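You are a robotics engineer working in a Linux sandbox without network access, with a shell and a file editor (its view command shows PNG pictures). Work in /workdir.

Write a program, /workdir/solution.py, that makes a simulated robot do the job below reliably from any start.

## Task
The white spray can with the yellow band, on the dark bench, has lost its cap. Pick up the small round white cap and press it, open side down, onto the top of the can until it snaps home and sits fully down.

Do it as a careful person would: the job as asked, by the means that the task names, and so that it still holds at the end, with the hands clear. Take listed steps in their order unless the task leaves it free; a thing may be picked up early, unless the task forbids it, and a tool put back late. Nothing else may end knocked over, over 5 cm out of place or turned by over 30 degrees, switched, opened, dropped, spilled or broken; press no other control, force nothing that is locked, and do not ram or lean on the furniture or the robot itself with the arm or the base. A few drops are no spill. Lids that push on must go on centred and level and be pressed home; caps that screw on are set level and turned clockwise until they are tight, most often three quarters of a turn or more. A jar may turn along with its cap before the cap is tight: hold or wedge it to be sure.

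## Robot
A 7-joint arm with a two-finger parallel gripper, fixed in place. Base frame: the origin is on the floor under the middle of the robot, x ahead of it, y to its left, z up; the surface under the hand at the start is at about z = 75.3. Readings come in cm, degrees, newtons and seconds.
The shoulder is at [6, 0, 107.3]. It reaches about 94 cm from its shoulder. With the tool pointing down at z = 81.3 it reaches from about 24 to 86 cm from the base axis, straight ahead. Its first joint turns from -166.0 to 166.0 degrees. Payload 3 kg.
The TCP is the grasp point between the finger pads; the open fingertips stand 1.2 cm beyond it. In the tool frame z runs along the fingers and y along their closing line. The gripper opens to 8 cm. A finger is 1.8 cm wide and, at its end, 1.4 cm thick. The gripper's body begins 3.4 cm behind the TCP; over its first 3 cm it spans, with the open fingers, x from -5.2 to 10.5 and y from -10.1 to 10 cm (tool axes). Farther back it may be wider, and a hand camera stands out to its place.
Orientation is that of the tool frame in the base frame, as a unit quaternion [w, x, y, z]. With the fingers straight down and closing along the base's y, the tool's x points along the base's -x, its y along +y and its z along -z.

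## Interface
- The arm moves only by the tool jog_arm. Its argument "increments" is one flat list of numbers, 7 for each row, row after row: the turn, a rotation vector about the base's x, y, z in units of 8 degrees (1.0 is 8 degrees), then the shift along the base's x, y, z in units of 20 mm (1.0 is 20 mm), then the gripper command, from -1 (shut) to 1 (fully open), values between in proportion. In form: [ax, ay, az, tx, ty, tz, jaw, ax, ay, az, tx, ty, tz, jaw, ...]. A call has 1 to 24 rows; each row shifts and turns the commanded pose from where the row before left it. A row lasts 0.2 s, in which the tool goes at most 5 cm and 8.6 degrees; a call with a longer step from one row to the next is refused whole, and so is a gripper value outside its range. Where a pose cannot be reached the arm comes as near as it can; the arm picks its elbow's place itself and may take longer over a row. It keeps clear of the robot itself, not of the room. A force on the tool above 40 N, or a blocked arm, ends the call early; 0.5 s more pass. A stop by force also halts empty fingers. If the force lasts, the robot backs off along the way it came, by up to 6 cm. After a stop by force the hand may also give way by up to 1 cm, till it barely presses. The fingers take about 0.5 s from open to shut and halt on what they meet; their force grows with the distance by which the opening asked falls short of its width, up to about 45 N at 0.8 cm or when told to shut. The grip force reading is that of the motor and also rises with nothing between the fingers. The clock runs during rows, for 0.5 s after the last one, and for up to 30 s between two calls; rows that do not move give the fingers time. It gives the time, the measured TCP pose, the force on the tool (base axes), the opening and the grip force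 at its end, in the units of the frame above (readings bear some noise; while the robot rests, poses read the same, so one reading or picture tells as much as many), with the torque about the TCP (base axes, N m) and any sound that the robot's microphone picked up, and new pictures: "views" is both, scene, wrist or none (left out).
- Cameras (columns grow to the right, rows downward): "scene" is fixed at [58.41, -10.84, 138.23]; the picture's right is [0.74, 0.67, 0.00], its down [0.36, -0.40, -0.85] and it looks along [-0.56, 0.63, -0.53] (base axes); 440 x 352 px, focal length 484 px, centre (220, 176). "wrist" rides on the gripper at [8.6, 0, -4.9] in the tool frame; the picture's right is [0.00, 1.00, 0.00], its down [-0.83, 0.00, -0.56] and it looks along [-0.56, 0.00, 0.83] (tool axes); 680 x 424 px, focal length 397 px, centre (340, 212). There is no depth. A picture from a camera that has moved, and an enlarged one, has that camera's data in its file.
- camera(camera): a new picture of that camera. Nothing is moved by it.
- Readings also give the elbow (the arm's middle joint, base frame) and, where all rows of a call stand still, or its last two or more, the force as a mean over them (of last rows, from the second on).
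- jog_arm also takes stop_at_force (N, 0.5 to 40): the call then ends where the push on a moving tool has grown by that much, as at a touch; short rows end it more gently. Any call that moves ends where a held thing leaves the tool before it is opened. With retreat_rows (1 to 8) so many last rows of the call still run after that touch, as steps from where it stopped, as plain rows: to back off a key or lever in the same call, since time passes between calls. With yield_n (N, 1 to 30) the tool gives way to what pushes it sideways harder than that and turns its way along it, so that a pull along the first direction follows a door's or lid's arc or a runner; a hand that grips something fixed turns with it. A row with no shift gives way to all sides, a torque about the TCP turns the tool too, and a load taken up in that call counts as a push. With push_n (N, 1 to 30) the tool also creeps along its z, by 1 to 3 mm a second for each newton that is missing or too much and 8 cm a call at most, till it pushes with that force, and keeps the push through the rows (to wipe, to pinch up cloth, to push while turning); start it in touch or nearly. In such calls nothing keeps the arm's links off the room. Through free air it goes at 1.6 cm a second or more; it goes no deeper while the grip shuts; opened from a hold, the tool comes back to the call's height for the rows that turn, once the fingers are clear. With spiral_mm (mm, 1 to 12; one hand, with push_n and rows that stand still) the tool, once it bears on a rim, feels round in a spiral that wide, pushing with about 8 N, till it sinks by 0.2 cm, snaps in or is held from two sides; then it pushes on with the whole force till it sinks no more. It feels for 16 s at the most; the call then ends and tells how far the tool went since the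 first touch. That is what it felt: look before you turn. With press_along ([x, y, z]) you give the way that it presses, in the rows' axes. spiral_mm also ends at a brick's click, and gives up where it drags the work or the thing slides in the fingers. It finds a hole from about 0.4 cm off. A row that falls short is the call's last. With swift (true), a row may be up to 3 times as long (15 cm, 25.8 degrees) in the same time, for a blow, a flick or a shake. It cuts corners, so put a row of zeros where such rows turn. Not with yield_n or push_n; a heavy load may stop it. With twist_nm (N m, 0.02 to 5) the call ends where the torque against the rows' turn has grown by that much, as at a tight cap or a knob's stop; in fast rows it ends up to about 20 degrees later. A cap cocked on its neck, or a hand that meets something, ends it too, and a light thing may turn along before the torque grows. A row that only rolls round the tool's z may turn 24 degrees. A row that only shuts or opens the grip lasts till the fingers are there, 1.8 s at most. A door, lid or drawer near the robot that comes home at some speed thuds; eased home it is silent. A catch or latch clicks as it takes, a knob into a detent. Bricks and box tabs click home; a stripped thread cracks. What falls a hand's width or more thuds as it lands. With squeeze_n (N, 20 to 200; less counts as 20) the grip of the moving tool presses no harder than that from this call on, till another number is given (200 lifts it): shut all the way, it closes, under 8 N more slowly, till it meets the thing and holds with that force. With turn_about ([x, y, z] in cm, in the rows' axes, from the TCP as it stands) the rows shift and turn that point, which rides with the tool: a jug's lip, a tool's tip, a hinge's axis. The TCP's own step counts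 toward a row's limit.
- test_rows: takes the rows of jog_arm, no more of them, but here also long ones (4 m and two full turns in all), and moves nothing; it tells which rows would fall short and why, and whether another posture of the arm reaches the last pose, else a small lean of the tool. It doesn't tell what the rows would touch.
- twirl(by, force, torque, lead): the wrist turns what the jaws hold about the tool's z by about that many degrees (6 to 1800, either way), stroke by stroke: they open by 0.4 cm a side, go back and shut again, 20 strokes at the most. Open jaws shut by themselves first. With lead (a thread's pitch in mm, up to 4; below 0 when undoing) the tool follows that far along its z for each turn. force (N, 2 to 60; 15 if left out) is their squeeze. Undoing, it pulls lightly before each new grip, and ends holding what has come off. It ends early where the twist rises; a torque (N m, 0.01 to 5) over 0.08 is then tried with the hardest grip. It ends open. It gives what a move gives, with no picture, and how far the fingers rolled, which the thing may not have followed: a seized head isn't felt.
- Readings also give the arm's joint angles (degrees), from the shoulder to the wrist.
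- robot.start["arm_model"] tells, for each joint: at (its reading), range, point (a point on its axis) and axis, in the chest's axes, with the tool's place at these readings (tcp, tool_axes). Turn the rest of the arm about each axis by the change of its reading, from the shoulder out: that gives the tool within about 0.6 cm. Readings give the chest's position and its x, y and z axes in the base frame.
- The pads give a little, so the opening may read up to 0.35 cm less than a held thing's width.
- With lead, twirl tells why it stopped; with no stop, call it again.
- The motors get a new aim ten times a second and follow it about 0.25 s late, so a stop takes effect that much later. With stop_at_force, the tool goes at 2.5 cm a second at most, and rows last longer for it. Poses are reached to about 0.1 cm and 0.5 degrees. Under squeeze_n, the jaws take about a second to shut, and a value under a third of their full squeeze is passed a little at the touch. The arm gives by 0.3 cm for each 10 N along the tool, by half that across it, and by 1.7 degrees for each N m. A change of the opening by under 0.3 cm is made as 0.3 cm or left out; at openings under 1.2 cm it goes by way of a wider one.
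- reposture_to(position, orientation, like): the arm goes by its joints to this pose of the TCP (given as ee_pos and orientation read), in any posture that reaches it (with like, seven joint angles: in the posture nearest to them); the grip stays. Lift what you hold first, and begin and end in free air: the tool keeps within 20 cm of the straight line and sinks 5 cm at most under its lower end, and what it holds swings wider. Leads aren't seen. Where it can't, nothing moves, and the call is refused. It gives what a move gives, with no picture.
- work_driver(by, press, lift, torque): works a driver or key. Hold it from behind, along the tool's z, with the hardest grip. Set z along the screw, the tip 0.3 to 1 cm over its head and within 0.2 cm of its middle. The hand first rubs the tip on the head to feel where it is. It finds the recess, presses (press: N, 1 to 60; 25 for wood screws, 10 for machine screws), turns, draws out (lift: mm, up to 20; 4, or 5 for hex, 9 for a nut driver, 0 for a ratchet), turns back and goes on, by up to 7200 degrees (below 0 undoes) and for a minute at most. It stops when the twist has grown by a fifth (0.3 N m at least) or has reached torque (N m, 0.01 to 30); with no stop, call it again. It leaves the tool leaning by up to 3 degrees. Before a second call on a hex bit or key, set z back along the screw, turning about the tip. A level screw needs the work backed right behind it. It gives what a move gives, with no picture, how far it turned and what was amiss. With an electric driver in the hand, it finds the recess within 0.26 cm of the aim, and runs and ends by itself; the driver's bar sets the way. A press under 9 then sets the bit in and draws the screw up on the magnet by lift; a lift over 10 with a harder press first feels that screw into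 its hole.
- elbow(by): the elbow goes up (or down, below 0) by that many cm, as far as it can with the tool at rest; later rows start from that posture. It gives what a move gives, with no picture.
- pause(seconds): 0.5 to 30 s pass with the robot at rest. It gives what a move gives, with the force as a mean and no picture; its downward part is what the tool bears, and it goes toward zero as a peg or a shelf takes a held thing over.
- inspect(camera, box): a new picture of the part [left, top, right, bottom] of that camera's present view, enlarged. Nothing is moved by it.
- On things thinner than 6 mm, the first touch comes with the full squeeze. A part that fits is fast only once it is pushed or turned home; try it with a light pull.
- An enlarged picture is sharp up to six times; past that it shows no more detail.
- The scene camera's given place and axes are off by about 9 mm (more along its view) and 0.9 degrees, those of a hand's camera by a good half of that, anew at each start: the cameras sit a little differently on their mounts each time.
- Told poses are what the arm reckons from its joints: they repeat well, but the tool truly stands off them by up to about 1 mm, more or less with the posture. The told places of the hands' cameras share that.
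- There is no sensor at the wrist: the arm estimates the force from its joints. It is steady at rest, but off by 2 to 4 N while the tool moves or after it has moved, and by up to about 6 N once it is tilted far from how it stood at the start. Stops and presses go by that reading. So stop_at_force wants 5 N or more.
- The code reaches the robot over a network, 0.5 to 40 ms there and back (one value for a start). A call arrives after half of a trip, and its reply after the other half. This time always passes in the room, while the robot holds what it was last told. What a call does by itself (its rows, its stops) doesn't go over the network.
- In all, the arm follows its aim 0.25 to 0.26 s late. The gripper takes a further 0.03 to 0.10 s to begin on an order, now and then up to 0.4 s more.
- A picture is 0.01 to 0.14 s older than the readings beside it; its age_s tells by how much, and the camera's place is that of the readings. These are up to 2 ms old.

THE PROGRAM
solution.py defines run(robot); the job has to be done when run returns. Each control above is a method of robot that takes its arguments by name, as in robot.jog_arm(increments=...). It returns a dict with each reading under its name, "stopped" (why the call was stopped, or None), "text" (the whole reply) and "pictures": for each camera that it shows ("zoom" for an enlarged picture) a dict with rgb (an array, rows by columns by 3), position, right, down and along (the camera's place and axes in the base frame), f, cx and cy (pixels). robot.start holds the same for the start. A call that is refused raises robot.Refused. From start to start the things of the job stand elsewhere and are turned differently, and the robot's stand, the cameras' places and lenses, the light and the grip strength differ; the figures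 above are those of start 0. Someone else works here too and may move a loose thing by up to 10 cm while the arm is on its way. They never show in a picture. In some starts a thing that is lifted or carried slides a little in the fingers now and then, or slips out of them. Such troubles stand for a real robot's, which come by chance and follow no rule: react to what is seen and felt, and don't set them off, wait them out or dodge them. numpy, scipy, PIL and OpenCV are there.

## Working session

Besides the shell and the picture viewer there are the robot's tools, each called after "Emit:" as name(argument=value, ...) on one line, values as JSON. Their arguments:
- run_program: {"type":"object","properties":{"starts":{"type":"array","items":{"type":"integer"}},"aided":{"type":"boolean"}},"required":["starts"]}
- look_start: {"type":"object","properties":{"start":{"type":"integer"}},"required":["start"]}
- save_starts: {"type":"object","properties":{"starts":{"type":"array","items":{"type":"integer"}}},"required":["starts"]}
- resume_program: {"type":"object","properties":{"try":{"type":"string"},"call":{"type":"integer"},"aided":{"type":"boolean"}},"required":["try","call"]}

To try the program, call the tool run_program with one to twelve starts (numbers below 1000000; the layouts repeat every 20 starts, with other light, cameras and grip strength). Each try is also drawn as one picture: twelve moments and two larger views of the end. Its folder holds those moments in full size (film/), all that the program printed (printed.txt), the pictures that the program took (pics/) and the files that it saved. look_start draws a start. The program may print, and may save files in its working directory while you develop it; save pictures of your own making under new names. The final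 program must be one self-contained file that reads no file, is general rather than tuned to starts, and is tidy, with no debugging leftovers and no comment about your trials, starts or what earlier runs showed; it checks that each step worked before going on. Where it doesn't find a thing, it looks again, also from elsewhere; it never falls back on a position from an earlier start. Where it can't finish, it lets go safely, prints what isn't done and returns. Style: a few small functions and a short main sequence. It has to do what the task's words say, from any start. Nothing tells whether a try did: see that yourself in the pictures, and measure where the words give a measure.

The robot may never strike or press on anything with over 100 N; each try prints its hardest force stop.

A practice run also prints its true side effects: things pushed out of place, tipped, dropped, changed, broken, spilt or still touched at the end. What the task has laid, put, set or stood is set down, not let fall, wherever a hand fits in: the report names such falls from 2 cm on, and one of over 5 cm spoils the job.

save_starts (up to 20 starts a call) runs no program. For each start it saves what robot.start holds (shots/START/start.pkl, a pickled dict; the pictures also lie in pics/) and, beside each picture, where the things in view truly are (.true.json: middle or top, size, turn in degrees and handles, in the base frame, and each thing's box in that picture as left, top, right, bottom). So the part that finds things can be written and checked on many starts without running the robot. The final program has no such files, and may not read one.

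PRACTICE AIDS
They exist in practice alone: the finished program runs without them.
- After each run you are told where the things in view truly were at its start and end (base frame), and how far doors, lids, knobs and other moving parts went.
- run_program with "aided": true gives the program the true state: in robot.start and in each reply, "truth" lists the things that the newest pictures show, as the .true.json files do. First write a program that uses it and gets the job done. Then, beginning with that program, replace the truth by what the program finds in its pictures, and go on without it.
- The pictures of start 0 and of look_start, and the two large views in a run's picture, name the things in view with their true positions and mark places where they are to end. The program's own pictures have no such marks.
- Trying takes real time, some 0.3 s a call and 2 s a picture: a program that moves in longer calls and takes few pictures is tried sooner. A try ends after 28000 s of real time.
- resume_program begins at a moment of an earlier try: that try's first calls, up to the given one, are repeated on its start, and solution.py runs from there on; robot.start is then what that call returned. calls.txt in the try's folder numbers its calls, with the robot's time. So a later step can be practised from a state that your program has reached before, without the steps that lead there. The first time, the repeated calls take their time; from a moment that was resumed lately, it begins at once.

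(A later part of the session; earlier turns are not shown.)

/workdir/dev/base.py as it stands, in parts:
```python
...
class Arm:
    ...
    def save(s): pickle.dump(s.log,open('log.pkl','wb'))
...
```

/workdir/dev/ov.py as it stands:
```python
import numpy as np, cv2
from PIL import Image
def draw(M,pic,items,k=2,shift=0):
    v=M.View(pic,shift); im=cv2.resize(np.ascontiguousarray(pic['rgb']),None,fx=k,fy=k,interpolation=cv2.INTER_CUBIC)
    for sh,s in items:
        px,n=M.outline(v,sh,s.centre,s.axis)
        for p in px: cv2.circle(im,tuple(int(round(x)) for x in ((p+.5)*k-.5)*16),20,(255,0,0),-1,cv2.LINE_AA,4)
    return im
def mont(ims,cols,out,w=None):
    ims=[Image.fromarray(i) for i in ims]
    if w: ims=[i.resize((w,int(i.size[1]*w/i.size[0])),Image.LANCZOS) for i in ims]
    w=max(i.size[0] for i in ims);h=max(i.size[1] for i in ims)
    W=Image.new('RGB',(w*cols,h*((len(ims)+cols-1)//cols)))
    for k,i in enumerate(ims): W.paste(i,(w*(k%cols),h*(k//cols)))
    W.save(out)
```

Emit:
run_program(starts=[2000,2001,2002,2003,2004,2005,2006,2007,2008,2009], aided=false)

```text
start 2000: the program ran to its end; ended at 50 s after 41 calls; force stops 0; side effects: none; picture: runs/028_start2000/film.png
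truly, at the start (base frame, cm): spray can middle [23.3, 34.7, 81.9], turned 58.0 degrees; piercing punch middle [-19.1, 59.8, 86.1], turned 43.0 degrees; piercing punch middle [-13.9, 66.7, 86.1], turned -155.0 degrees; piercing punch middle [-7.9, 73.2, 86.1], turned 48.0 degrees
truly, at the end (base frame, cm): spray can middle [23.3, 34.7, 81.9], turned 58.0 degrees; spray can cap middle [23.3, 34.7, 89.3], turned 49.0 degrees; cotton rag middle [39.6, 55.7, 74.3], its own corners [[42.6, 43.4, 74.3], [51.8, 58.6, 74.3], [36.6, 67.7, 74.3], [27.5, 52.8, 74.3]], 100% lying open; counting tray middle [26.1, 67.6, 75.9], turned 48.0 degrees
Done: the cap has snapped home and sits fully down on the can.

start 2001: the program ran to its end; ended at 47 s after 40 calls; force stops 0; side effects: none; picture: runs/028_start2001/film.png
truly, at the start (base frame, cm): spray can middle [6.2, 53.9, 82.6], turned -105.0 degrees; spray can cap middle [19.6, 70.0, 77.1], turned 50.0 degrees; piercing punch middle [-14.5, 75.0, 86.8], turned 49.0 degrees; counting tray middle [19.6, 70.0, 76.6], turned 50.0 degrees
truly, at the end (base frame, cm): spray can middle [6.2, 53.9, 82.6], turned -105.0 degrees; spray can cap middle [6.2, 53.9, 90.0], turned 50.0 degrees; counting tray middle [19.6, 70.0, 76.6], turned 50.0 degrees; piercing punch middle [-14.5, 75.0, 86.8], turned 49.0 degrees; piercing punch middle [-8.7, 82.1, 86.8], turned 9.0 degrees; cotton rag middle [33.2, 58.3, 74.9], its own corners [[36.5, 46.2, 74.9], [45.4, 61.5, 74.9], [30.0, 70.3, 74.9], [21.2, 55.2, 74.9]], 100% lying open; piercing punch middle [-2.5, 88.3, 86.8], turned 9.0 degrees; piercing punch middle [3.4, 95.4, 86.8], turned -149.0 degrees
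Done: the cap has snapped home and sits fully down on the can.

start 2002: the program ran to its end; ended at 47 s after 39 calls; force stops 0; side effects: none; picture: runs/028_start2002/film.png
truly, at the start (base frame, cm): spray can middle [19.6, 33.3, 83.0], turned -139.0 degrees; spray can cap middle [28.3, 62.5, 77.5], turned 45.0 degrees; counting tray middle [28.3, 62.5, 77.0], turned 45.0 degrees; cotton rag middle [41.1, 49.8, 75.4], its own corners [[43.4, 37.4, 75.4], [53.5, 52.1, 75.4], [38.7, 62.0, 75.4], [28.9, 47.6, 75.4]], 100% lying open
truly, at the end (base frame, cm): spray can middle [19.6, 33.2, 83.0], turned -139.0 degrees; spray can cap middle [19.6, 33.2, 90.4], turned 45.0 degrees; cotton rag middle [41.1, 49.8, 75.4], its own corners [[43.4, 37.4, 75.4], [53.5, 52.1, 75.4], [38.7, 62.0, 75.4], [28.9, 47.6, 75.4]], 100% lying open; counting tray middle [28.3, 62.5, 77.0], turned 45.0 degrees
Done: the cap has snapped home and sits fully down on the can.

start 2003: the program ran to its end; ended at 212 s after 128 calls; force stops 0; side effects: none; picture: runs/028_start2003/film.png
truly, at the start (base frame, cm): spray can middle [16.2, 53.1, 82.1], turned 42.0 degrees; cotton rag middle [41.0, 56.1, 74.5], its own corners [[42.8, 43.7, 74.5], [53.5, 57.9, 74.5], [39.2, 68.4, 74.5], [28.8, 54.4, 74.5]], 100% lying open; spray can cap middle [28.8, 69.3, 76.7], turned 43.0 degrees; counting tray middle [28.8, 69.3, 76.2], turned 43.0 degrees
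truly, at the end (base frame, cm): spray can middle [16.2, 53.1, 82.1], turned 42.0 degrees; spray can cap middle [16.2, 53.1, 89.6], turned -112.0 degrees; counting tray middle [28.9, 69.5, 76.2], turned 43.0 degrees; piercing punch middle [-11.1, 72.3, 86.3], turned -161.0 degrees; cotton rag middle [41.0, 56.1, 74.5], its own corners [[42.8, 43.7, 74.5], [53.5, 57.9, 74.5], [39.2, 68.4, 74.5], [28.8, 54.4, 74.5]], 100% lying open
Setback: the cap slipped out of the fingers.
Setback: stopped in row 20: the force on the tool changed by as much as was asked; the commanded pose now lies on the row's line, as far along as the tool got.
Setback: the cap slipped out of the fingers.
Done: the cap has snapped home and sits fully down on the can.

start 2004: the program ran to its end; ended at 49 s after 41 calls; force stops 0; side effects: none; picture: runs/028_start2004/film.png
truly, at the start (base frame, cm): spray can middle [25.1, 44.0, 81.8], turned 110.0 degrees; cotton rag middle [42.4, 56.3, 74.2], its own corners [[44.2, 43.8, 74.2], [54.8, 58.1, 74.2], [40.5, 68.5, 74.2], [30.1, 54.5, 74.2]], 100% lying open; spray can cap middle [30.0, 69.4, 76.4], turned 43.0 degrees; counting tray middle [30.0, 69.4, 75.8], turned 43.0 degrees; mug middle [53.5, 73.6, 78.8], turned 43.0 degrees
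truly, at the end (base frame, cm): spray can middle [25.1, 44.0, 81.8], turned 110.0 degrees; spray can cap middle [25.1, 44.0, 89.2], turned 43.0 degrees; cotton rag middle [42.4, 56.3, 74.2], its own corners [[44.2, 43.8, 74.2], [54.8, 58.1, 74.2], [40.5, 68.5, 74.2], [30.1, 54.5, 74.2]], 100% lying open; counting tray middle [30.0, 69.4, 75.8], turned 43.0 degrees
Done: the cap has snapped home and sits fully down on the can.

start 2005: the program ran to its end; ended at 122 s after 59 calls; force stops 0; side effects: none; picture: runs/028_start2005/film.png
truly, at the start (base frame, cm): spray can middle [41.7, -5.8, 83.5], turned -75.0 degrees; cotton rag middle [62.9, 6.1, 75.9], its own corners [[55.7, -4.3, 75.9], [73.2, -1.1, 75.9], [69.8, 16.3, 75.9], [52.7, 13.1, 75.9]], 100% lying open
truly, at the end (base frame, cm): spray can middle [41.7, -5.9, 83.5], turned -75.0 degrees; spray can cap middle [41.7, -5.9, 91.0], turned 0.0 degrees; cotton rag middle [62.9, 6.1, 75.9], its own corners [[55.7, -4.3, 75.9], [73.2, -1.1, 75.9], [69.8, 16.3, 75.9], [52.7, 13.1, 75.9]], 100% lying open; counting tray middle [62.8, 24.1, 77.6], turned 0.0 degrees
Done: the cap has snapped home and sits fully down on the can.

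start 2006: the program ran to its end; ended at 47 s after 41 calls; force stops 0; side effects: none; picture: runs/028_start2006/film.png
truly, at the start (base frame, cm): spray can middle [38.7, 25.8, 81.8], turned 152.0 degrees; cotton rag middle [62.7, 14.8, 74.1], its own corners [[55.5, 4.4, 74.1], [73.0, 7.6, 74.1], [69.7, 25.1, 74.1], [52.5, 21.9, 74.1]], 100% lying open; spray can cap middle [62.7, 32.8, 76.3], turned 0.0 degrees; counting tray middle [62.7, 32.8, 75.8], turned 0.0 degrees
truly, at the end (base frame, cm): spray can middle [38.7, 25.8, 81.8], turned 152.0 degrees; spray can cap middle [38.7, 25.8, 89.2], turned 0.0 degrees; counting tray middle [62.7, 32.8, 75.8], turned 0.0 degrees; cotton rag middle [62.7, 14.8, 74.1], its own corners [[55.5, 4.4, 74.1], [73.0, 7.6, 74.1], [69.7, 25.1, 74.1], [52.5, 21.9, 74.1]], 100% lying open
Done: the cap has snapped home and sits fully down on the can.

start 2007: the program ran to its end; ended at 49 s after 39 calls; force stops 0; side effects: none; picture: runs/028_start2007/film.png
truly, at the start (base frame, cm): spray can middle [3.1, 41.5, 82.7], turned 43.0 degrees; spray can cap middle [24.5, 68.7, 77.3], turned 45.0 degrees; counting tray middle [24.5, 68.7, 76.8], turned 45.0 degrees; cotton rag middle [37.2, 56.0, 75.1], its own corners [[39.5, 43.6, 75.1], [49.7, 58.2, 75.1], [35.0, 68.2, 75.1], [25.0, 53.8, 75.1]], 100% lying open
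truly, at the end (base frame, cm): spray can middle [3.0, 41.5, 82.7], turned 43.0 degrees; spray can cap middle [3.0, 41.5, 90.2], turned 45.0 degrees; piercing punch middle [-21.1, 63.6, 86.9], turned 40.0 degrees; counting tray middle [24.5, 68.7, 76.8], turned 45.0 degrees; cotton rag middle [37.2, 56.0, 75.1], its own corners [[39.5, 43.6, 75.1], [49.7, 58.2, 75.1], [35.0, 68.2, 75.1], [25.0, 53.8, 75.1]], 100% lying open
Done: the cap has snapped home and sits fully down on the can.

start 2008: the program ran to its end; ended at 77 s after 55 calls; force stops 0; side effects: none; picture: runs/028_start2008/film.png
truly, at the start (base frame, cm): spray can middle [51.0, 27.8, 82.7], turned -141.0 degrees; cotton rag middle [63.2, 5.6, 75.0], its own corners [[55.2, -4.1, 75.0], [72.9, -2.5, 75.0], [71.1, 15.2, 75.0], [53.7, 13.6, 75.0]], 100% lying open
truly, at the end (base frame, cm): spray can middle [51.0, 27.8, 82.7], turned -141.0 degrees; spray can cap middle [51.0, 27.8, 90.1], turned -1.0 degrees; counting tray middle [64.7, 23.6, 76.7], turned -5.0 degrees; piercing punch middle [49.0, 54.2, 86.9], turned -5.0 degrees; piercing punch middle [58.2, 53.6, 86.9], turned -46.0 degrees; piercing punch middle [40.2, 55.1, 86.9], turned 151.0 degrees; cotton rag middle [63.2, 5.6, 75.0], its own corners [[55.2, -4.1, 75.0], [72.9, -2.5, 75.0], [71.1, 15.2, 75.0], [53.7, 13.6, 75.0]], 100% lying open; piercing punch middle [31.5, 55.2, 86.9], turned -10.0 degrees; mug middle [83.6, 8.9, 79.7], turned -5.0 degrees
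Setback: the cap slipped out of the fingers.
Done: the cap has snapped home and sits fully down on the can.

start 2009: the program ran to its end; ended at 65 s after 49 calls; force stops 0; side effects: none; picture: runs/028_start2009/film.png
truly, at the start (base frame, cm): spray can middle [14.3, 46.8, 83.6], turned -80.0 degrees
truly, at the end (base frame, cm): spray can middle [14.3, 46.8, 83.6], turned -80.0 degrees; spray can cap middle [14.3, 46.8, 91.0], turned 47.0 degrees; piercing punch middle [-11.3, 67.2, 87.8], turned -156.0 degrees; counting tray middle [28.7, 67.3, 77.6], turned 47.0 degrees; cotton rag middle [41.9, 55.1, 76.0], its own corners [[44.7, 42.8, 76.0], [54.2, 57.9, 76.0], [39.1, 67.2, 76.0], [29.8, 52.5, 76.0]], 100% lying open
Done: the cap has snapped home and sits fully down on the can.
```

View /workdir/runs/028_start2003/film.png

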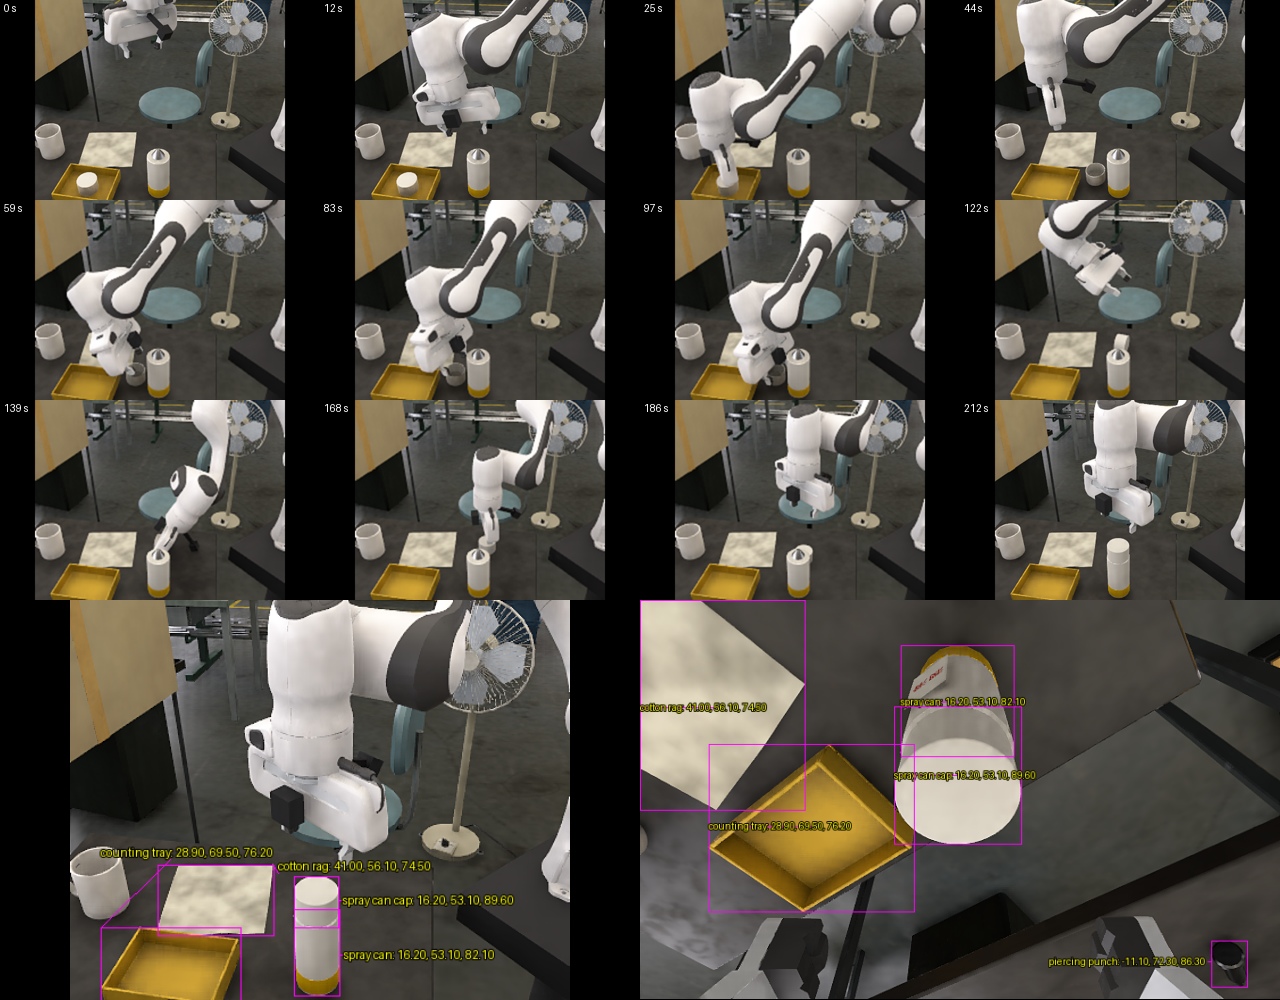

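```bash
cd /workdir; cut -c1-220 runs/028_start2003/calls.txt; ls runs/028_start2003 runs/028_start2003/pics | head -80; cat dev/show.py
```

```text
1 0.0 s camera
2 0.8 s test_rows
3 3.3 s jog_arm
4 3.3 s camera
5 3.8 s camera
6 5.5 s jog_arm
7 5.5 s camera
8 7.5 s jog_arm
9 7.5 s camera
10 9.6 s jog_arm
11 9.6 s camera
12 12.3 s camera
13 12.6 s test_rows
14 13.4 s jog_arm
15 15.6 s jog_arm
16 15.6 s camera
17 18.1 s jog_arm
18 18.7 s test_rows
19 19.8 s jog_arm
20 25.3 s jog_arm
21 25.3 s camera
22 30.0 s jog_arm
23 31.3 s jog_arm
24 33.2 s jog_arm
25 33.2 s camera
26 34.7 s jog_arm
27 36.2 s jog_arm
28 36.2 s test_rows
29 37.1 s jog_arm
30 38.4 s jog_arm
31 38.4 s camera
32 44.4 s camera
33 44.6 s test_rows
34 46.1 s jog_arm
35 46.1 s camera
36 48.5 s jog_arm
37 49.2 s test_rows
38 53.5 s jog_arm
39 59.1 s jog_arm
40 59.1 s camera
41 63.8 s jog_arm
42 63.8 s test_rows
43 65.9 s jog_arm
44 70.2 s jog_arm
45 70.2 s camera
46 72.6 s jog_arm
47 73.2 s test_rows
48 77.1 s jog_arm
49 82.9 s jog_arm
50 82.9 s camera
51 83.6 s test_rows
52 85.1 s jog_arm
53 85.8 s jog_arm
54 91.4 s jog_arm
55 91.4 s camera
56 96.1 s jog_arm
57 97.4 s jog_arm
58 99.0 s test_rows
59 99.0 s test_rows
60 101.6 s jog_arm
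61 105.3 s jog_arm
62 108.2 s jog_arm
63 115.5 s jog_arm
64 118.2 s jog_arm
65 119.5 s jog_arm
66 121.6 s jog_arm
67 121.6 s test_rows
68 123.7 s jog_arm
69 123.7 s camera
70 127.2 s jog_arm
71 127.3 s test_rows
72 128.9 s jog_arm
73 134.2 s jog_arm
74 134.2 s camera
75 139.0 s jog_arm
76 140.3 s jog_arm
77 141.8 s test_rows
78 141.8 s test_rows
79 142.8 s jog_arm
80 145.7 s jog_arm
81 148.7 s jog_arm
82 151.1 s jog_arm
83 153.2 s jog_arm
84 155.3 s jog_arm
85 155.3 s test_rows
86 157.4 s jog_arm
87 157.4 s camera
88 160.2 s jog_arm
89 160.9 s test_rows
90 162.0 s jog_arm
91 167.6 s jog_arm
92 167.6 s camera
93 172.4 s jog_arm
94 173.7 s jog_arm
95 175.4 s jog_arm
96 175.4 s camera
97 176.7 s jog_arm
98 178.2 s jog_arm
99 178.2 s test_rows
100 179.1 s jog_arm
101 180.4 s jog_arm
102 180.4 s camera
103 180.6 s test_rows
104 181.4 s jog_arm
105 181.4 s camera
106 184.1 s jog_arm
107 184.8 s test_rows
108 186.1 s jog_arm
109 191.8 s jog_arm
110 191.8 s camera
111 196.6 s jog_arm
112 197.9 s jog_arm
113 199.6 s jog_arm
114 199.6 s camera
115 201.2 s jog_arm
116 201.2 s camera
117 203.0 s jog_arm
118 203.7 s jog_arm
119 204.4 s jog_arm
120 205.1 s jog_arm
121 205.8 s jog_arm
122 206.5 s jog_arm
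123 207.2 s jog_arm
124 207.9 s jog_arm
125 208.6 s jog_arm
126 210.3 s jog_arm
127 211.6 s jog_arm
128 211.6 s camera
runs/028_start2003:
calls.txt
film
film.png
pics
printed.txt
solution.py

runs/028_start2003/pics:
000_scene.json
000_scene.png
000_wrist.json
000_wrist.png
001_scene.json
001_scene.png
004_wrist.json
004_wrist.png
005_wrist.json
005_wrist.png
008_wrist.json
008_wrist.png
010_wrist.json
010_wrist.png
012_wrist.json
012_wrist.png
013_scene.json
013_scene.png
017_wrist.json
017_wrist.png
024_wrist.json
024_wrist.png
029_wrist.json
029_wrist.png
036_wrist.json
036_wrist.png
037_scene.json
037_scene.png
040_wrist.json
040_wrist.png
047_wrist.json
047_wrist.png
053_wrist.json
053_wrist.png
060_wrist.json
060_wrist.png
066_wrist.json
066_wrist.png
084_wrist.json
084_wrist.png
090_wrist.json
090_wrist.png
106_wrist.json
106_wrist.png
112_wrist.json
112_wrist.png
116_wrist.json
116_wrist.png
123_wrist.json
123_wrist.png
126_wrist.json
126_wrist.png
132_wrist.json
132_wrist.png
137_wrist.json
137_wrist.png
139_wrist.json
139_wrist.png
152_wrist.json
152_wrist.png
import sys,pickle; sys.path.insert(0,'/workdir/dev')
from ov import *
# usage: show.py cols width run:call[:cam] ...
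ims=[]
for a in sys.argv[3:]:
    r,c,*cam=a.split(':'); L=pickle.load(open(f'/workdir/runs/{r}/log.pkl','rb'))
    p=L[int(c)][2]['pictures']; ims.append((p[cam[0]] if cam else list(p.values())[0])['rgb'])
mont(ims,int(sys.argv[1]),'/workdir/pics/a.png',int(sys.argv[2]))
```

Emit:
run_program(starts=[2010,2011,2012,2013,2014,2015,2016,2017,2018,2019], aided=false)

```text
start 2010: the program ran to its end; ended at 58 s after 43 calls; force stops 0; side effects: none; picture: runs/029_start2010/film.png
truly, at the start (base frame, cm): spray can middle [16.6, 38.0, 82.2], turned 93.0 degrees; piercing punch middle [-21.2, 60.0, 86.4], turned 41.0 degrees; piercing punch middle [-15.7, 66.8, 86.4], turned -158.0 degrees; piercing punch middle [-9.4, 73.0, 86.4], turned 45.0 degrees; piercing punch middle [-3.1, 79.7, 86.4], turned 5.0 degrees
truly, at the end (base frame, cm): spray can middle [16.6, 37.9, 82.2], turned 94.0 degrees; spray can cap middle [16.6, 37.9, 89.7], turned 46.0 degrees; cotton rag middle [37.3, 53.4, 74.6], its own corners [[39.8, 41.0, 74.6], [49.7, 55.8, 74.6], [34.8, 65.6, 74.6], [25.1, 51.0, 74.6]], 100% lying open; counting tray middle [24.3, 65.9, 76.3], turned 46.0 degrees; piercing punch middle [-15.7, 66.8, 86.4], turned -158.0 degrees
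Done: the cap has snapped home and sits fully down on the can.

start 2011: the program ran to its end; ended at 77 s after 45 calls; force stops 0; side effects: none; picture: runs/029_start2011/film.png
truly, at the start (base frame, cm): spray can middle [29.9, 27.6, 82.1], turned -18.0 degrees; piercing punch middle [-18.3, 57.6, 86.3], turned 43.0 degrees; piercing punch middle [-13.0, 64.5, 86.3], turned -156.0 degrees; piercing punch middle [-6.9, 71.0, 86.3], turned 48.0 degrees
truly, at the end (base frame, cm): spray can middle [29.9, 27.6, 82.1], turned -17.0 degrees; spray can cap middle [29.9, 27.6, 89.6], turned 49.0 degrees; cotton rag middle [40.4, 53.1, 74.5], its own corners [[43.4, 40.9, 74.5], [52.7, 56.0, 74.5], [37.5, 65.2, 74.5], [28.4, 50.3, 74.5]], 100% lying open; counting tray middle [27.0, 65.2, 76.2], turned 48.0 degrees
Done: the cap has snapped home and sits fully down on the can.

start 2012: the program ran to its end; ended at 51 s after 47 calls; force stops 0; side effects: none; picture: runs/029_start2012/film.png
truly, at the start (base frame, cm): spray can middle [13.3, 40.1, 82.9], turned 111.0 degrees; piercing punch middle [-16.0, 62.5, 87.1], turned 42.0 degrees; piercing punch middle [-10.5, 69.3, 87.1], turned -157.0 degrees; piercing punch middle [-4.3, 75.6, 87.1], turned 46.0 degrees; piercing punch middle [1.8, 82.4, 87.1], turned 6.0 degrees
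truly, at the end (base frame, cm): spray can middle [13.3, 40.2, 82.9], turned 110.0 degrees; spray can cap middle [13.3, 40.2, 90.3], turned 46.0 degrees; piercing punch middle [-10.5, 69.3, 87.1], turned -157.0 degrees; counting tray middle [29.5, 69.1, 76.9], turned 47.0 degrees; cotton rag middle [42.6, 56.7, 75.3], its own corners [[45.3, 44.4, 75.3], [55.0, 59.3, 75.3], [39.9, 68.9, 75.3], [30.5, 54.2, 75.3]], 100% lying open; piercing punch middle [-4.3, 75.6, 87.1], turned 46.0 degrees
Done: the cap has snapped home and sits fully down on the can.

start 2013: the program ran to its end; ended at 107 s after 55 calls; force stops 0; side effects: none; picture: runs/029_start2013/film.png
truly, at the start (base frame, cm): spray can middle [32.2, 35.9, 82.0], turned 16.0 degrees; cotton rag middle [47.0, 52.1, 74.4], its own corners [[49.0, 39.7, 74.4], [59.5, 54.0, 74.4], [45.0, 64.4, 74.4], [34.8, 50.3, 74.4]], 100% lying open
truly, at the end (base frame, cm): spray can middle [32.3, 35.9, 82.0], turned 16.0 degrees; spray can cap middle [32.3, 35.9, 89.4], turned 44.0 degrees; cotton rag middle [47.0, 52.1, 74.4], its own corners [[49.0, 39.7, 74.4], [59.5, 54.0, 74.4], [45.0, 64.4, 74.4], [34.8, 50.3, 74.4]], 100% lying open; counting tray middle [34.6, 65.2, 76.0], turned 44.0 degrees
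Done: the cap has snapped home and sits fully down on the can.

start 2014: the program ran to its end; ended at 55 s after 47 calls; force stops 0; side effects: none; picture: runs/029_start2014/film.png
truly, at the start (base frame, cm): spray can middle [34.0, 35.1, 82.0], turned 176.0 degrees; piercing punch middle [-16.1, 66.3, 86.2], turned 35.0 degrees; piercing punch middle [-10.0, 72.5, 86.2], turned -163.0 degrees; piercing punch middle [-3.1, 78.1, 86.2], turned 40.0 degrees
truly, at the end (base frame, cm): spray can middle [34.1, 35.1, 82.0], turned 176.0 degrees; spray can cap middle [34.1, 35.1, 89.4], turned 41.0 degrees; cotton rag middle [41.4, 54.1, 74.3], its own corners [[42.7, 41.5, 74.3], [54.0, 55.3, 74.3], [40.1, 66.4, 74.3], [29.1, 52.9, 74.3]], 100% lying open; counting tray middle [29.8, 67.8, 76.0], turned 40.0 degrees; mug middle [53.4, 70.9, 79.0], turned 40.0 degrees
Done: the cap has snapped home and sits fully down on the can.

start 2015: the program ran to its end; ended at 78 s after 65 calls; force stops 0; side effects: none; picture: runs/029_start2015/film.png
truly, at the start (base frame, cm): spray can middle [12.3, 54.5, 82.0], turned -112.0 degrees; cotton rag middle [37.9, 53.0, 74.3], its own corners [[40.6, 40.7, 74.3], [50.2, 55.6, 74.3], [35.2, 65.2, 74.3], [25.8, 50.5, 74.3]], 100% lying open
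truly, at the end (base frame, cm): spray can middle [12.3, 54.5, 82.0], turned -112.0 degrees; spray can cap middle [12.3, 54.5, 89.4], turned 47.0 degrees; counting tray middle [24.8, 65.4, 76.0], turned 47.0 degrees; piercing punch middle [-9.0, 72.0, 86.2], turned 46.0 degrees; piercing punch middle [3.6, 84.7, 86.2], turned 7.0 degrees; cotton rag middle [37.9, 53.0, 74.3], its own corners [[40.6, 40.7, 74.3], [50.2, 55.6, 74.3], [35.2, 65.2, 74.3], [25.8, 50.5, 74.3]], 100% lying open; mug middle [48.0, 71.1, 79.0], turned 47.0 degrees
Done: the cap has snapped home and sits fully down on the can.

start 2016: the program ran to its end; ended at 69 s after 43 calls; force stops 0; side effects: none; picture: runs/029_start2016/film.png
truly, at the start (base frame, cm): spray can middle [20.0, 32.6, 82.3], turned 110.0 degrees; piercing punch middle [-15.4, 71.3, 86.5], turned -155.0 degrees; piercing punch middle [-9.4, 77.8, 86.5], turned 48.0 degrees; piercing punch middle [-3.4, 84.8, 86.5], turned 7.0 degrees
truly, at the end (base frame, cm): spray can middle [20.0, 32.5, 82.3], turned 110.0 degrees; spray can cap middle [20.0, 32.5, 89.7], turned 48.0 degrees; cotton rag middle [38.0, 60.1, 74.6], its own corners [[41.0, 47.9, 74.6], [50.3, 63.0, 74.6], [35.0, 72.2, 74.6], [26.0, 57.2, 74.6]], 100% lying open
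Done: the cap has snapped home and sits fully down on the can.

start 2017: the program ran to its end; ended at 86 s after 55 calls; force stops 0; side effects: none; picture: runs/029_start2017/film.png
truly, at the start (base frame, cm): spray can middle [25.6, 45.0, 83.0], turned -68.0 degrees; piercing punch middle [-11.0, 69.5, 87.2], turned -159.0 degrees; piercing punch middle [-16.7, 62.8, 87.2], turned 40.0 degrees; piercing punch middle [-4.7, 75.6, 87.2], turned 45.0 degrees
truly, at the end (base frame, cm): spray can middle [25.6, 45.1, 83.0], turned -68.0 degrees; spray can cap middle [25.6, 45.1, 90.4], turned 44.0 degrees; cotton rag middle [41.7, 55.3, 75.4], its own corners [[44.0, 42.9, 75.4], [54.1, 57.5, 75.4], [39.4, 67.5, 75.4], [29.5, 53.1, 75.4]], 100% lying open; counting tray middle [28.9, 68.0, 77.0], turned 45.0 degrees; mug middle [52.3, 73.0, 80.0], turned 45.0 degrees
Setback: the cap slipped out of the fingers.
Done: the cap has snapped home and sits fully down on the can.

start 2018: the program ran to its end; ended at 51 s after 40 calls; force stops 0; side effects: none; picture: runs/029_start2018/film.png
truly, at the start (base frame, cm): spray can middle [23.1, 30.4, 82.7], turned 65.0 degrees; cotton rag middle [37.0, 55.6, 75.0], its own corners [[39.1, 43.2, 75.0], [49.4, 57.6, 75.0], [34.9, 67.8, 75.0], [24.8, 53.6, 75.0]], 100% lying open
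truly, at the end (base frame, cm): spray can middle [23.1, 30.4, 82.7], turned 65.0 degrees; spray can cap middle [23.1, 30.4, 90.1], turned 44.0 degrees; cotton rag middle [37.0, 55.6, 75.0], its own corners [[39.1, 43.2, 75.0], [49.4, 57.6, 75.0], [34.9, 67.8, 75.0], [24.8, 53.6, 75.0]], 100% lying open
Done: the cap has snapped home and sits fully down on the can.

start 2019: the program ran to its end; ended at 88 s after 66 calls; force stops 0; side effects: none; picture: runs/029_start2019/film.png
truly, at the start (base frame, cm): spray can middle [18.9, 60.8, 83.5], turned -68.0 degrees
truly, at the end (base frame, cm): spray can middle [18.9, 60.8, 83.5], turned -68.0 degrees; spray can cap middle [18.9, 60.8, 91.0], turned 41.0 degrees; counting tray middle [30.2, 69.1, 77.6], turned 41.0 degrees; piercing punch middle [-2.7, 79.3, 87.7], turned 40.0 degrees; piercing punch middle [4.2, 85.4, 87.7], turned 0.0 degrees; cotton rag middle [41.9, 55.5, 75.9], its own corners [[43.3, 42.9, 75.9], [54.5, 56.7, 75.9], [40.6, 67.8, 75.9], [29.6, 54.2, 75.9]], 100% lying open; piercing punch middle [11.3, 90.6, 87.7], turned 0.0 degrees; mug middle [53.9, 72.3, 80.6], turned 41.0 degrees
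Done: the cap has snapped home and sits fully down on the can.
```

```bash
cd /workdir; python3 - <<'E'
import glob
from PIL import Image, ImageDraw
ds=sorted(glob.glob('runs/028_*')+glob.glob('runs/029_*'))
W,H=340,212
m=Image.new('RGB',(W*5,H*4))
for i,d in enumerate(ds):
    f=sorted(glob.glob(d+'/pics/*_wrist.png'))[-1]
    im=Image.open(f).convert('RGB').resize((W,H))
    ImageDraw.Draw(im).text((4,4),d[-4:],fill=(255,0,0))
    m.paste(im,(W*(i%5),H*(i//5)))
m.save('pics/ends_028_029.png')
E
```

```text
(no output)
```

View /workdir/pics/ends_028_029.png

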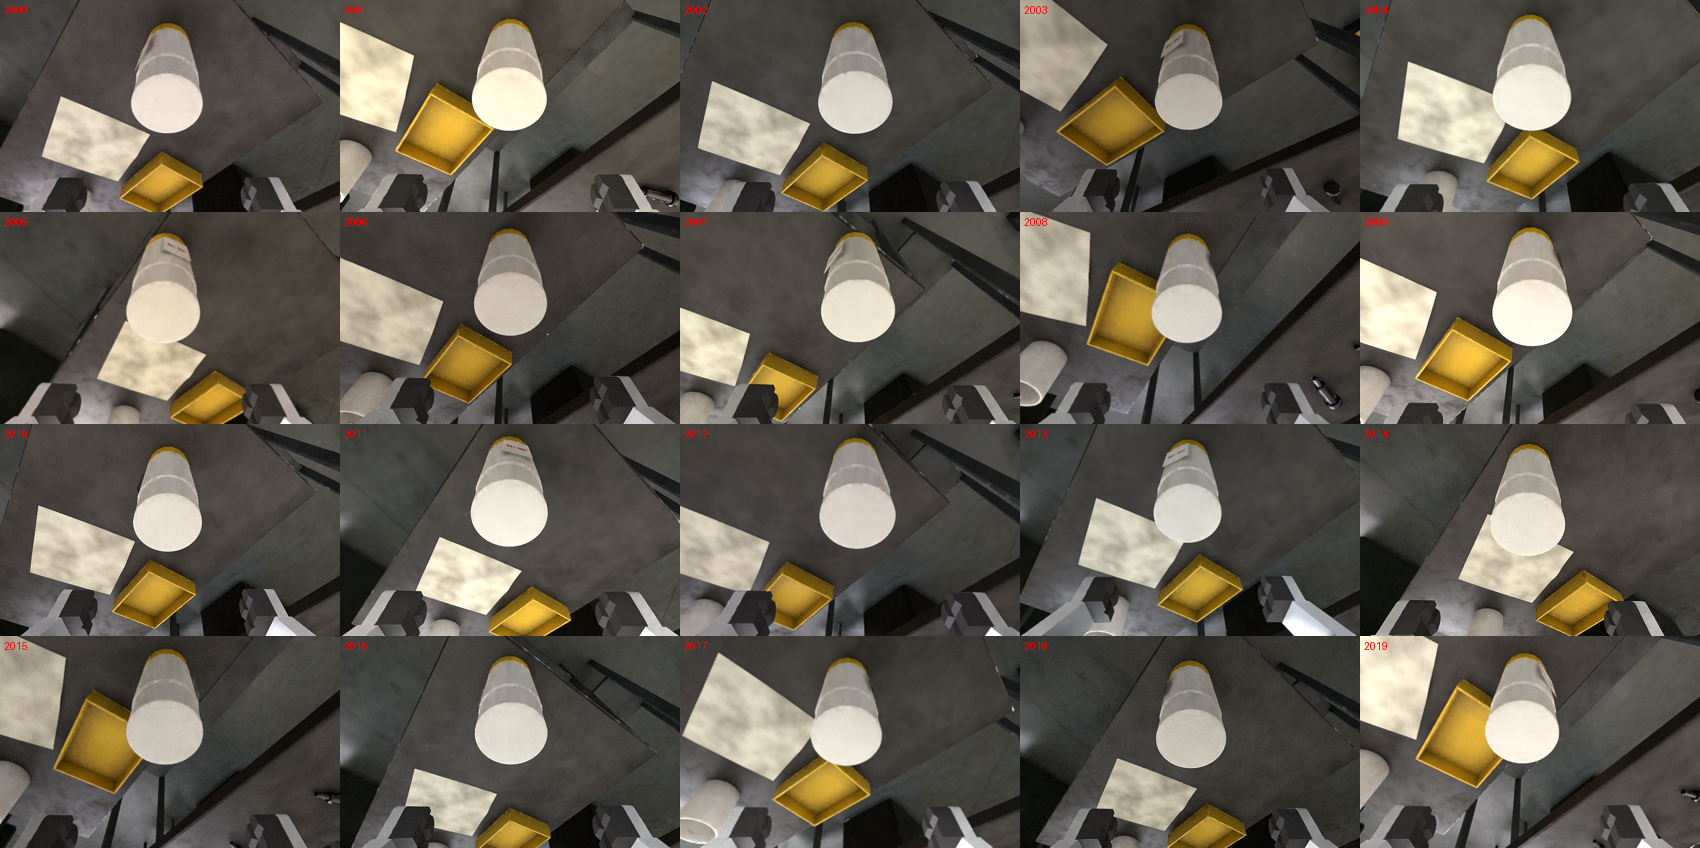

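Emit:
run_program(starts=[31540,48221,77302,90463,123984,205725,318406,402187,555668,610949,734830,889111], aided=false)

```text
start 31540: the program ran to its end; ended at 49 s after 41 calls; force stops 0; side effects: none; picture: runs/030_start31540/film.png
truly, at the start (base frame, cm): spray can middle [23.3, 34.7, 83.1], turned 58.0 degrees; cotton rag middle [39.6, 55.7, 75.4], its own corners [[42.6, 43.4, 75.4], [51.8, 58.6, 75.4], [36.6, 67.7, 75.4], [27.5, 52.8, 75.4]], 100% lying open; spray can cap middle [26.1, 67.6, 77.6], turned 48.0 degrees; counting tray middle [26.1, 67.6, 77.1], turned 48.0 degrees; mug middle [49.1, 74.0, 80.1], turned 48.0 degrees
truly, at the end (base frame, cm): spray can middle [23.3, 34.7, 83.1], turned 58.0 degrees; spray can cap middle [23.3, 34.7, 90.5], turned 48.0 degrees; cotton rag middle [39.6, 55.7, 75.4], its own corners [[42.6, 43.4, 75.4], [51.8, 58.6, 75.4], [36.6, 67.7, 75.4], [27.5, 52.8, 75.4]], 100% lying open; counting tray middle [26.1, 67.6, 77.1], turned 48.0 degrees
Done: the cap has snapped home and sits fully down on the can.

start 48221: the program ran to its end; ended at 67 s after 52 calls; force stops 0; side effects: none; picture: runs/030_start48221/film.png
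truly, at the start (base frame, cm): spray can middle [6.2, 53.9, 83.3], turned -105.0 degrees; piercing punch middle [-25.6, 61.4, 87.5], turned 44.0 degrees; piercing punch middle [-20.4, 68.4, 87.5], turned -154.0 degrees
truly, at the end (base frame, cm): spray can middle [6.1, 53.9, 83.3], turned -105.0 degrees; spray can cap middle [6.1, 53.9, 90.7], turned 50.0 degrees; counting tray middle [19.6, 70.0, 77.3], turned 50.0 degrees; piercing punch middle [-14.5, 75.0, 87.5], turned 49.0 degrees; piercing punch middle [-8.7, 82.1, 87.5], turned 9.0 degrees; piercing punch middle [-25.6, 61.4, 87.5], turned 44.0 degrees; cotton rag middle [33.2, 58.3, 75.7], its own corners [[36.5, 46.2, 75.7], [45.4, 61.5, 75.7], [30.0, 70.3, 75.7], [21.2, 55.2, 75.7]], 100% lying open; piercing punch middle [-2.5, 88.3, 87.5], turned 9.0 degrees; piercing punch middle [3.4, 95.4, 87.5], turned -149.0 degrees
Done: the cap has snapped home and sits fully down on the can.

start 77302: the program ran to its end; ended at 81 s after 59 calls; force stops 0; side effects: none; picture: runs/030_start77302/film.png
truly, at the start (base frame, cm): spray can middle [19.6, 33.3, 82.5], turned -139.0 degrees; cotton rag middle [41.1, 49.8, 74.8], its own corners [[43.4, 37.4, 74.8], [53.5, 52.1, 74.8], [38.7, 62.0, 74.8], [28.9, 47.6, 74.8]], 100% lying open; spray can cap middle [28.3, 62.5, 77.0], turned 45.0 degrees; counting tray middle [28.3, 62.5, 76.5], turned 45.0 degrees
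truly, at the end (base frame, cm): spray can middle [19.6, 33.2, 82.5], turned -139.0 degrees; spray can cap middle [19.6, 33.2, 89.9], turned 43.0 degrees; cotton rag middle [41.1, 49.8, 74.8], its own corners [[43.4, 37.4, 74.8], [53.5, 52.1, 74.8], [38.7, 62.0, 74.8], [28.9, 47.6, 74.8]], 100% lying open; counting tray middle [28.3, 62.5, 76.5], turned 45.0 degrees
Setback: the cap slipped out of the fingers.
Done: the cap has snapped home and sits fully down on the can.

start 90463: the program ran to its end; ended at 50 s after 45 calls; force stops 0; side effects: none; picture: runs/030_start90463/film.png
truly, at the start (base frame, cm): spray can middle [16.2, 53.1, 83.2], turned 42.0 degrees; cotton rag middle [41.0, 56.1, 75.5], its own corners [[42.8, 43.7, 75.5], [53.5, 57.9, 75.5], [39.2, 68.4, 75.5], [28.8, 54.4, 75.5]], 100% lying open
truly, at the end (base frame, cm): spray can middle [16.2, 53.1, 83.2], turned 42.0 degrees; spray can cap middle [16.2, 53.1, 90.6], turned 43.0 degrees; counting tray middle [28.8, 69.3, 77.2], turned 43.0 degrees; piercing punch middle [-11.1, 72.3, 87.4], turned -161.0 degrees; cotton rag middle [41.0, 56.1, 75.5], its own corners [[42.8, 43.7, 75.5], [53.5, 57.9, 75.5], [39.2, 68.4, 75.5], [28.8, 54.4, 75.5]], 100% lying open; piercing punch middle [-4.5, 78.2, 87.4], turned 42.0 degrees; piercing punch middle [2.1, 84.6, 87.4], turned 2.0 degrees; piercing punch middle [-17.0, 65.9, 87.4], turned 38.0 degrees; piercing punch middle [9.0, 90.0, 87.4], turned 3.0 degrees
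Done: the cap has snapped home and sits fully down on the can.

start 123984: the program ran to its end; ended at 67 s after 42 calls; force stops 0; side effects: none; picture: runs/030_start123984/film.png
truly, at the start (base frame, cm): spray can middle [25.1, 44.0, 83.1], turned 110.0 degrees; cotton rag middle [42.4, 56.3, 75.4], its own corners [[44.2, 43.8, 75.4], [54.8, 58.1, 75.4], [40.5, 68.5, 75.4], [30.1, 54.5, 75.4]], 100% lying open
truly, at the end (base frame, cm): spray can middle [25.1, 44.0, 83.1], turned 110.0 degrees; spray can cap middle [25.1, 44.0, 90.5], turned 43.0 degrees; cotton rag middle [42.4, 56.3, 75.4], its own corners [[44.2, 43.8, 75.4], [54.8, 58.1, 75.4], [40.5, 68.5, 75.4], [30.1, 54.5, 75.4]], 100% lying open; counting tray middle [30.0, 69.4, 77.1], turned 43.0 degrees
Done: the cap has snapped home and sits fully down on the can.

start 205725: the program ran to its end; ended at 103 s after 54 calls; force stops 0; side effects: none; picture: runs/030_start205725/film.png
truly, at the start (base frame, cm): spray can middle [41.7, -5.8, 83.5], turned -75.0 degrees; cotton rag middle [62.9, 6.0, 75.9], its own corners [[55.7, -4.3, 75.9], [73.2, -1.1, 75.9], [69.8, 16.3, 75.9], [52.7, 13.1, 75.9]], 100% lying open; spray can cap middle [62.8, 24.1, 78.0], turned 0.0 degrees
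truly, at the end (base frame, cm): spray can middle [41.7, -5.8, 83.5], turned -75.0 degrees; spray can cap middle [41.7, -5.8, 90.9], turned 0.0 degrees; cotton rag middle [62.9, 6.0, 75.9], its own corners [[55.7, -4.3, 75.9], [73.2, -1.1, 75.9], [69.8, 16.3, 75.9], [52.7, 13.1, 75.9]], 100% lying open; counting tray middle [62.8, 24.1, 77.5], turned 0.0 degrees
Done: the cap has snapped home and sits fully down on the can.

start 318406: the program ran to its end; ended at 49 s after 39 calls; force stops 0; side effects: none; picture: runs/030_start318406/film.png
truly, at the start (base frame, cm): spray can middle [38.7, 25.8, 82.8], turned 152.0 degrees; cotton rag middle [62.7, 14.8, 75.2], its own corners [[55.5, 4.4, 75.2], [73.0, 7.6, 75.2], [69.7, 25.1, 75.2], [52.5, 21.9, 75.2]], 100% lying open
truly, at the end (base frame, cm): spray can middle [38.7, 25.8, 82.8], turned 152.0 degrees; spray can cap middle [38.7, 25.8, 90.3], turned 0.0 degrees; counting tray middle [62.7, 32.8, 76.9], turned 0.0 degrees; cotton rag middle [62.7, 14.8, 75.2], its own corners [[55.5, 4.4, 75.2], [73.0, 7.6, 75.2], [69.7, 25.1, 75.2], [52.5, 21.9, 75.2]], 100% lying open
Done: the cap has snapped home and sits fully down on the can.

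start 402187: the program ran to its end; ended at 67 s after 47 calls; force stops 0; side effects: none; picture: runs/030_start402187/film.png
truly, at the start (base frame, cm): spray can middle [3.0, 41.5, 82.9], turned 44.0 degrees; piercing punch middle [-21.2, 63.6, 87.1], turned 40.0 degrees; piercing punch middle [-15.5, 70.2, 87.1], turned -159.0 degrees; piercing punch middle [-9.1, 76.3, 87.1], turned 45.0 degrees; piercing punch middle [-2.7, 82.9, 87.1], turned 4.0 degrees
truly, at the end (base frame, cm): spray can middle [3.0, 41.5, 82.9], turned 43.0 degrees; spray can cap middle [3.0, 41.5, 90.3], turned 45.0 degrees; piercing punch middle [-15.5, 70.2, 87.1], turned -159.0 degrees; piercing punch middle [-21.2, 63.6, 87.1], turned 40.0 degrees; piercing punch middle [-9.1, 76.3, 87.1], turned 45.0 degrees; counting tray middle [24.5, 68.7, 76.9], turned 45.0 degrees; cotton rag middle [37.2, 56.0, 75.2], its own corners [[39.5, 43.6, 75.2], [49.6, 58.2, 75.2], [34.9, 68.2, 75.2], [25.0, 53.8, 75.2]], 100% lying open; piercing punch middle [-2.7, 82.9, 87.1], turned 4.0 degrees
Done: the cap has snapped home and sits fully down on the can.

start 555668: the program ran to its end; ended at 120 s after 89 calls; force stops 0; side effects: spray can/cap tipped; picture: runs/030_start555668/film.png
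truly, at the start (base frame, cm): spray can middle [50.9, 27.8, 82.5], turned -141.0 degrees; cotton rag middle [63.2, 5.6, 74.9], its own corners [[55.2, -4.1, 74.9], [72.9, -2.4, 74.9], [71.1, 15.3, 74.9], [53.7, 13.6, 74.9]], 100% lying open; spray can cap middle [64.7, 23.6, 77.1], turned -5.0 degrees; counting tray middle [64.7, 23.6, 76.5], turned -5.0 degrees
truly, at the end (base frame, cm): spray can middle [50.9, 27.8, 82.5], turned -141.0 degrees; spray can cap middle [60.5, 26.4, 78.1], turned -175.0 degrees; counting tray middle [64.7, 23.6, 76.5], turned -5.0 degrees; cotton rag middle [63.2, 5.6, 74.9], its own corners [[55.2, -4.1, 74.9], [72.9, -2.4, 74.9], [71.1, 15.3, 74.9], [53.7, 13.6, 74.9]], 100% lying open; mug middle [83.6, 8.9, 79.5], turned -5.0 degrees
Setback: the cap slipped out of the fingers.
Setback: the cap slipped out of the fingers.
Setback: the cap slipped out of the fingers.
Setback: there is no room to grasp the cap.
Setback: there is no room to grasp the cap.
Setback: there is no room to grasp the cap.
Setback: there is no room to grasp the cap.
Setback: there is no room to grasp the cap.
Setback: there is no room to grasp the cap.
Setback: there is no room to grasp the cap.
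Setback: there is no room to grasp the cap.
Not done: the cap has not snapped home on the can.

start 610949: the program ran to its end; ended at 62 s after 44 calls; force stops 0; side effects: none; picture: runs/030_start610949/film.png
truly, at the start (base frame, cm): spray can middle [14.3, 46.8, 82.2], turned -80.0 degrees
truly, at the end (base frame, cm): spray can middle [14.3, 46.8, 82.2], turned -80.0 degrees; spray can cap middle [14.3, 46.8, 89.6], turned 47.0 degrees; piercing punch middle [-11.3, 67.2, 86.4], turned -156.0 degrees; counting tray middle [28.7, 67.3, 76.2], turned 47.0 degrees; piercing punch middle [-5.2, 73.6, 86.4], turned 47.0 degrees; cotton rag middle [41.9, 55.1, 74.6], its own corners [[44.7, 42.8, 74.6], [54.2, 57.9, 74.6], [39.1, 67.2, 74.6], [29.8, 52.5, 74.6]], 100% lying open
Done: the cap has snapped home and sits fully down on the can.

start 734830: the program ran to its end; ended at 60 s after 43 calls; force stops 0; side effects: none; picture: runs/030_start734830/film.png
truly, at the start (base frame, cm): spray can middle [16.6, 38.0, 82.4], turned 93.0 degrees; spray can cap middle [24.3, 65.9, 76.9], turned 46.0 degrees; counting tray middle [24.3, 65.9, 76.4], turned 46.0 degrees; cotton rag middle [37.3, 53.4, 74.7], its own corners [[39.8, 41.0, 74.7], [49.7, 55.8, 74.7], [34.8, 65.6, 74.7], [25.1, 51.0, 74.7]], 100% lying open; piercing punch middle [-15.7, 66.8, 86.6], turned -158.0 degrees; piercing punch middle [-9.4, 73.0, 86.6], turned 45.0 degrees; piercing punch middle [-21.2, 60.0, 86.6], turned 41.0 degrees
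truly, at the end (base frame, cm): spray can middle [16.6, 38.0, 82.4], turned 93.0 degrees; spray can cap middle [16.6, 38.0, 89.8], turned 46.0 degrees; cotton rag middle [37.3, 53.4, 74.7], its own corners [[39.8, 41.0, 74.7], [49.7, 55.8, 74.7], [34.8, 65.6, 74.7], [25.1, 51.0, 74.7]], 100% lying open; counting tray middle [24.3, 65.9, 76.4], turned 46.0 degrees; piercing punch middle [-15.7, 66.8, 86.6], turned -158.0 degrees
Done: the cap has snapped home and sits fully down on the can.

start 889111: the program ran to its end; ended at 49 s after 39 calls; force stops 0; side effects: none; picture: runs/030_start889111/film.png
truly, at the start (base frame, cm): spray can middle [30.0, 27.6, 82.9], turned -18.0 degrees; cotton rag middle [40.4, 53.1, 75.2], its own corners [[43.4, 40.8, 75.2], [52.7, 56.0, 75.2], [37.5, 65.2, 75.2], [28.4, 50.3, 75.2]], 100% lying open; spray can cap middle [27.1, 65.1, 77.4], turned 48.0 degrees
truly, at the end (base frame, cm): spray can middle [30.0, 27.6, 82.9], turned -18.0 degrees; spray can cap middle [30.0, 27.6, 90.3], turned 48.0 degrees; cotton rag middle [40.4, 53.1, 75.2], its own corners [[43.4, 40.8, 75.2], [52.7, 56.0, 75.2], [37.5, 65.2, 75.2], [28.4, 50.3, 75.2]], 100% lying open; counting tray middle [27.1, 65.1, 76.9], turned 48.0 degrees
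Done: the cap has snapped home and sits fully down on the can.
```

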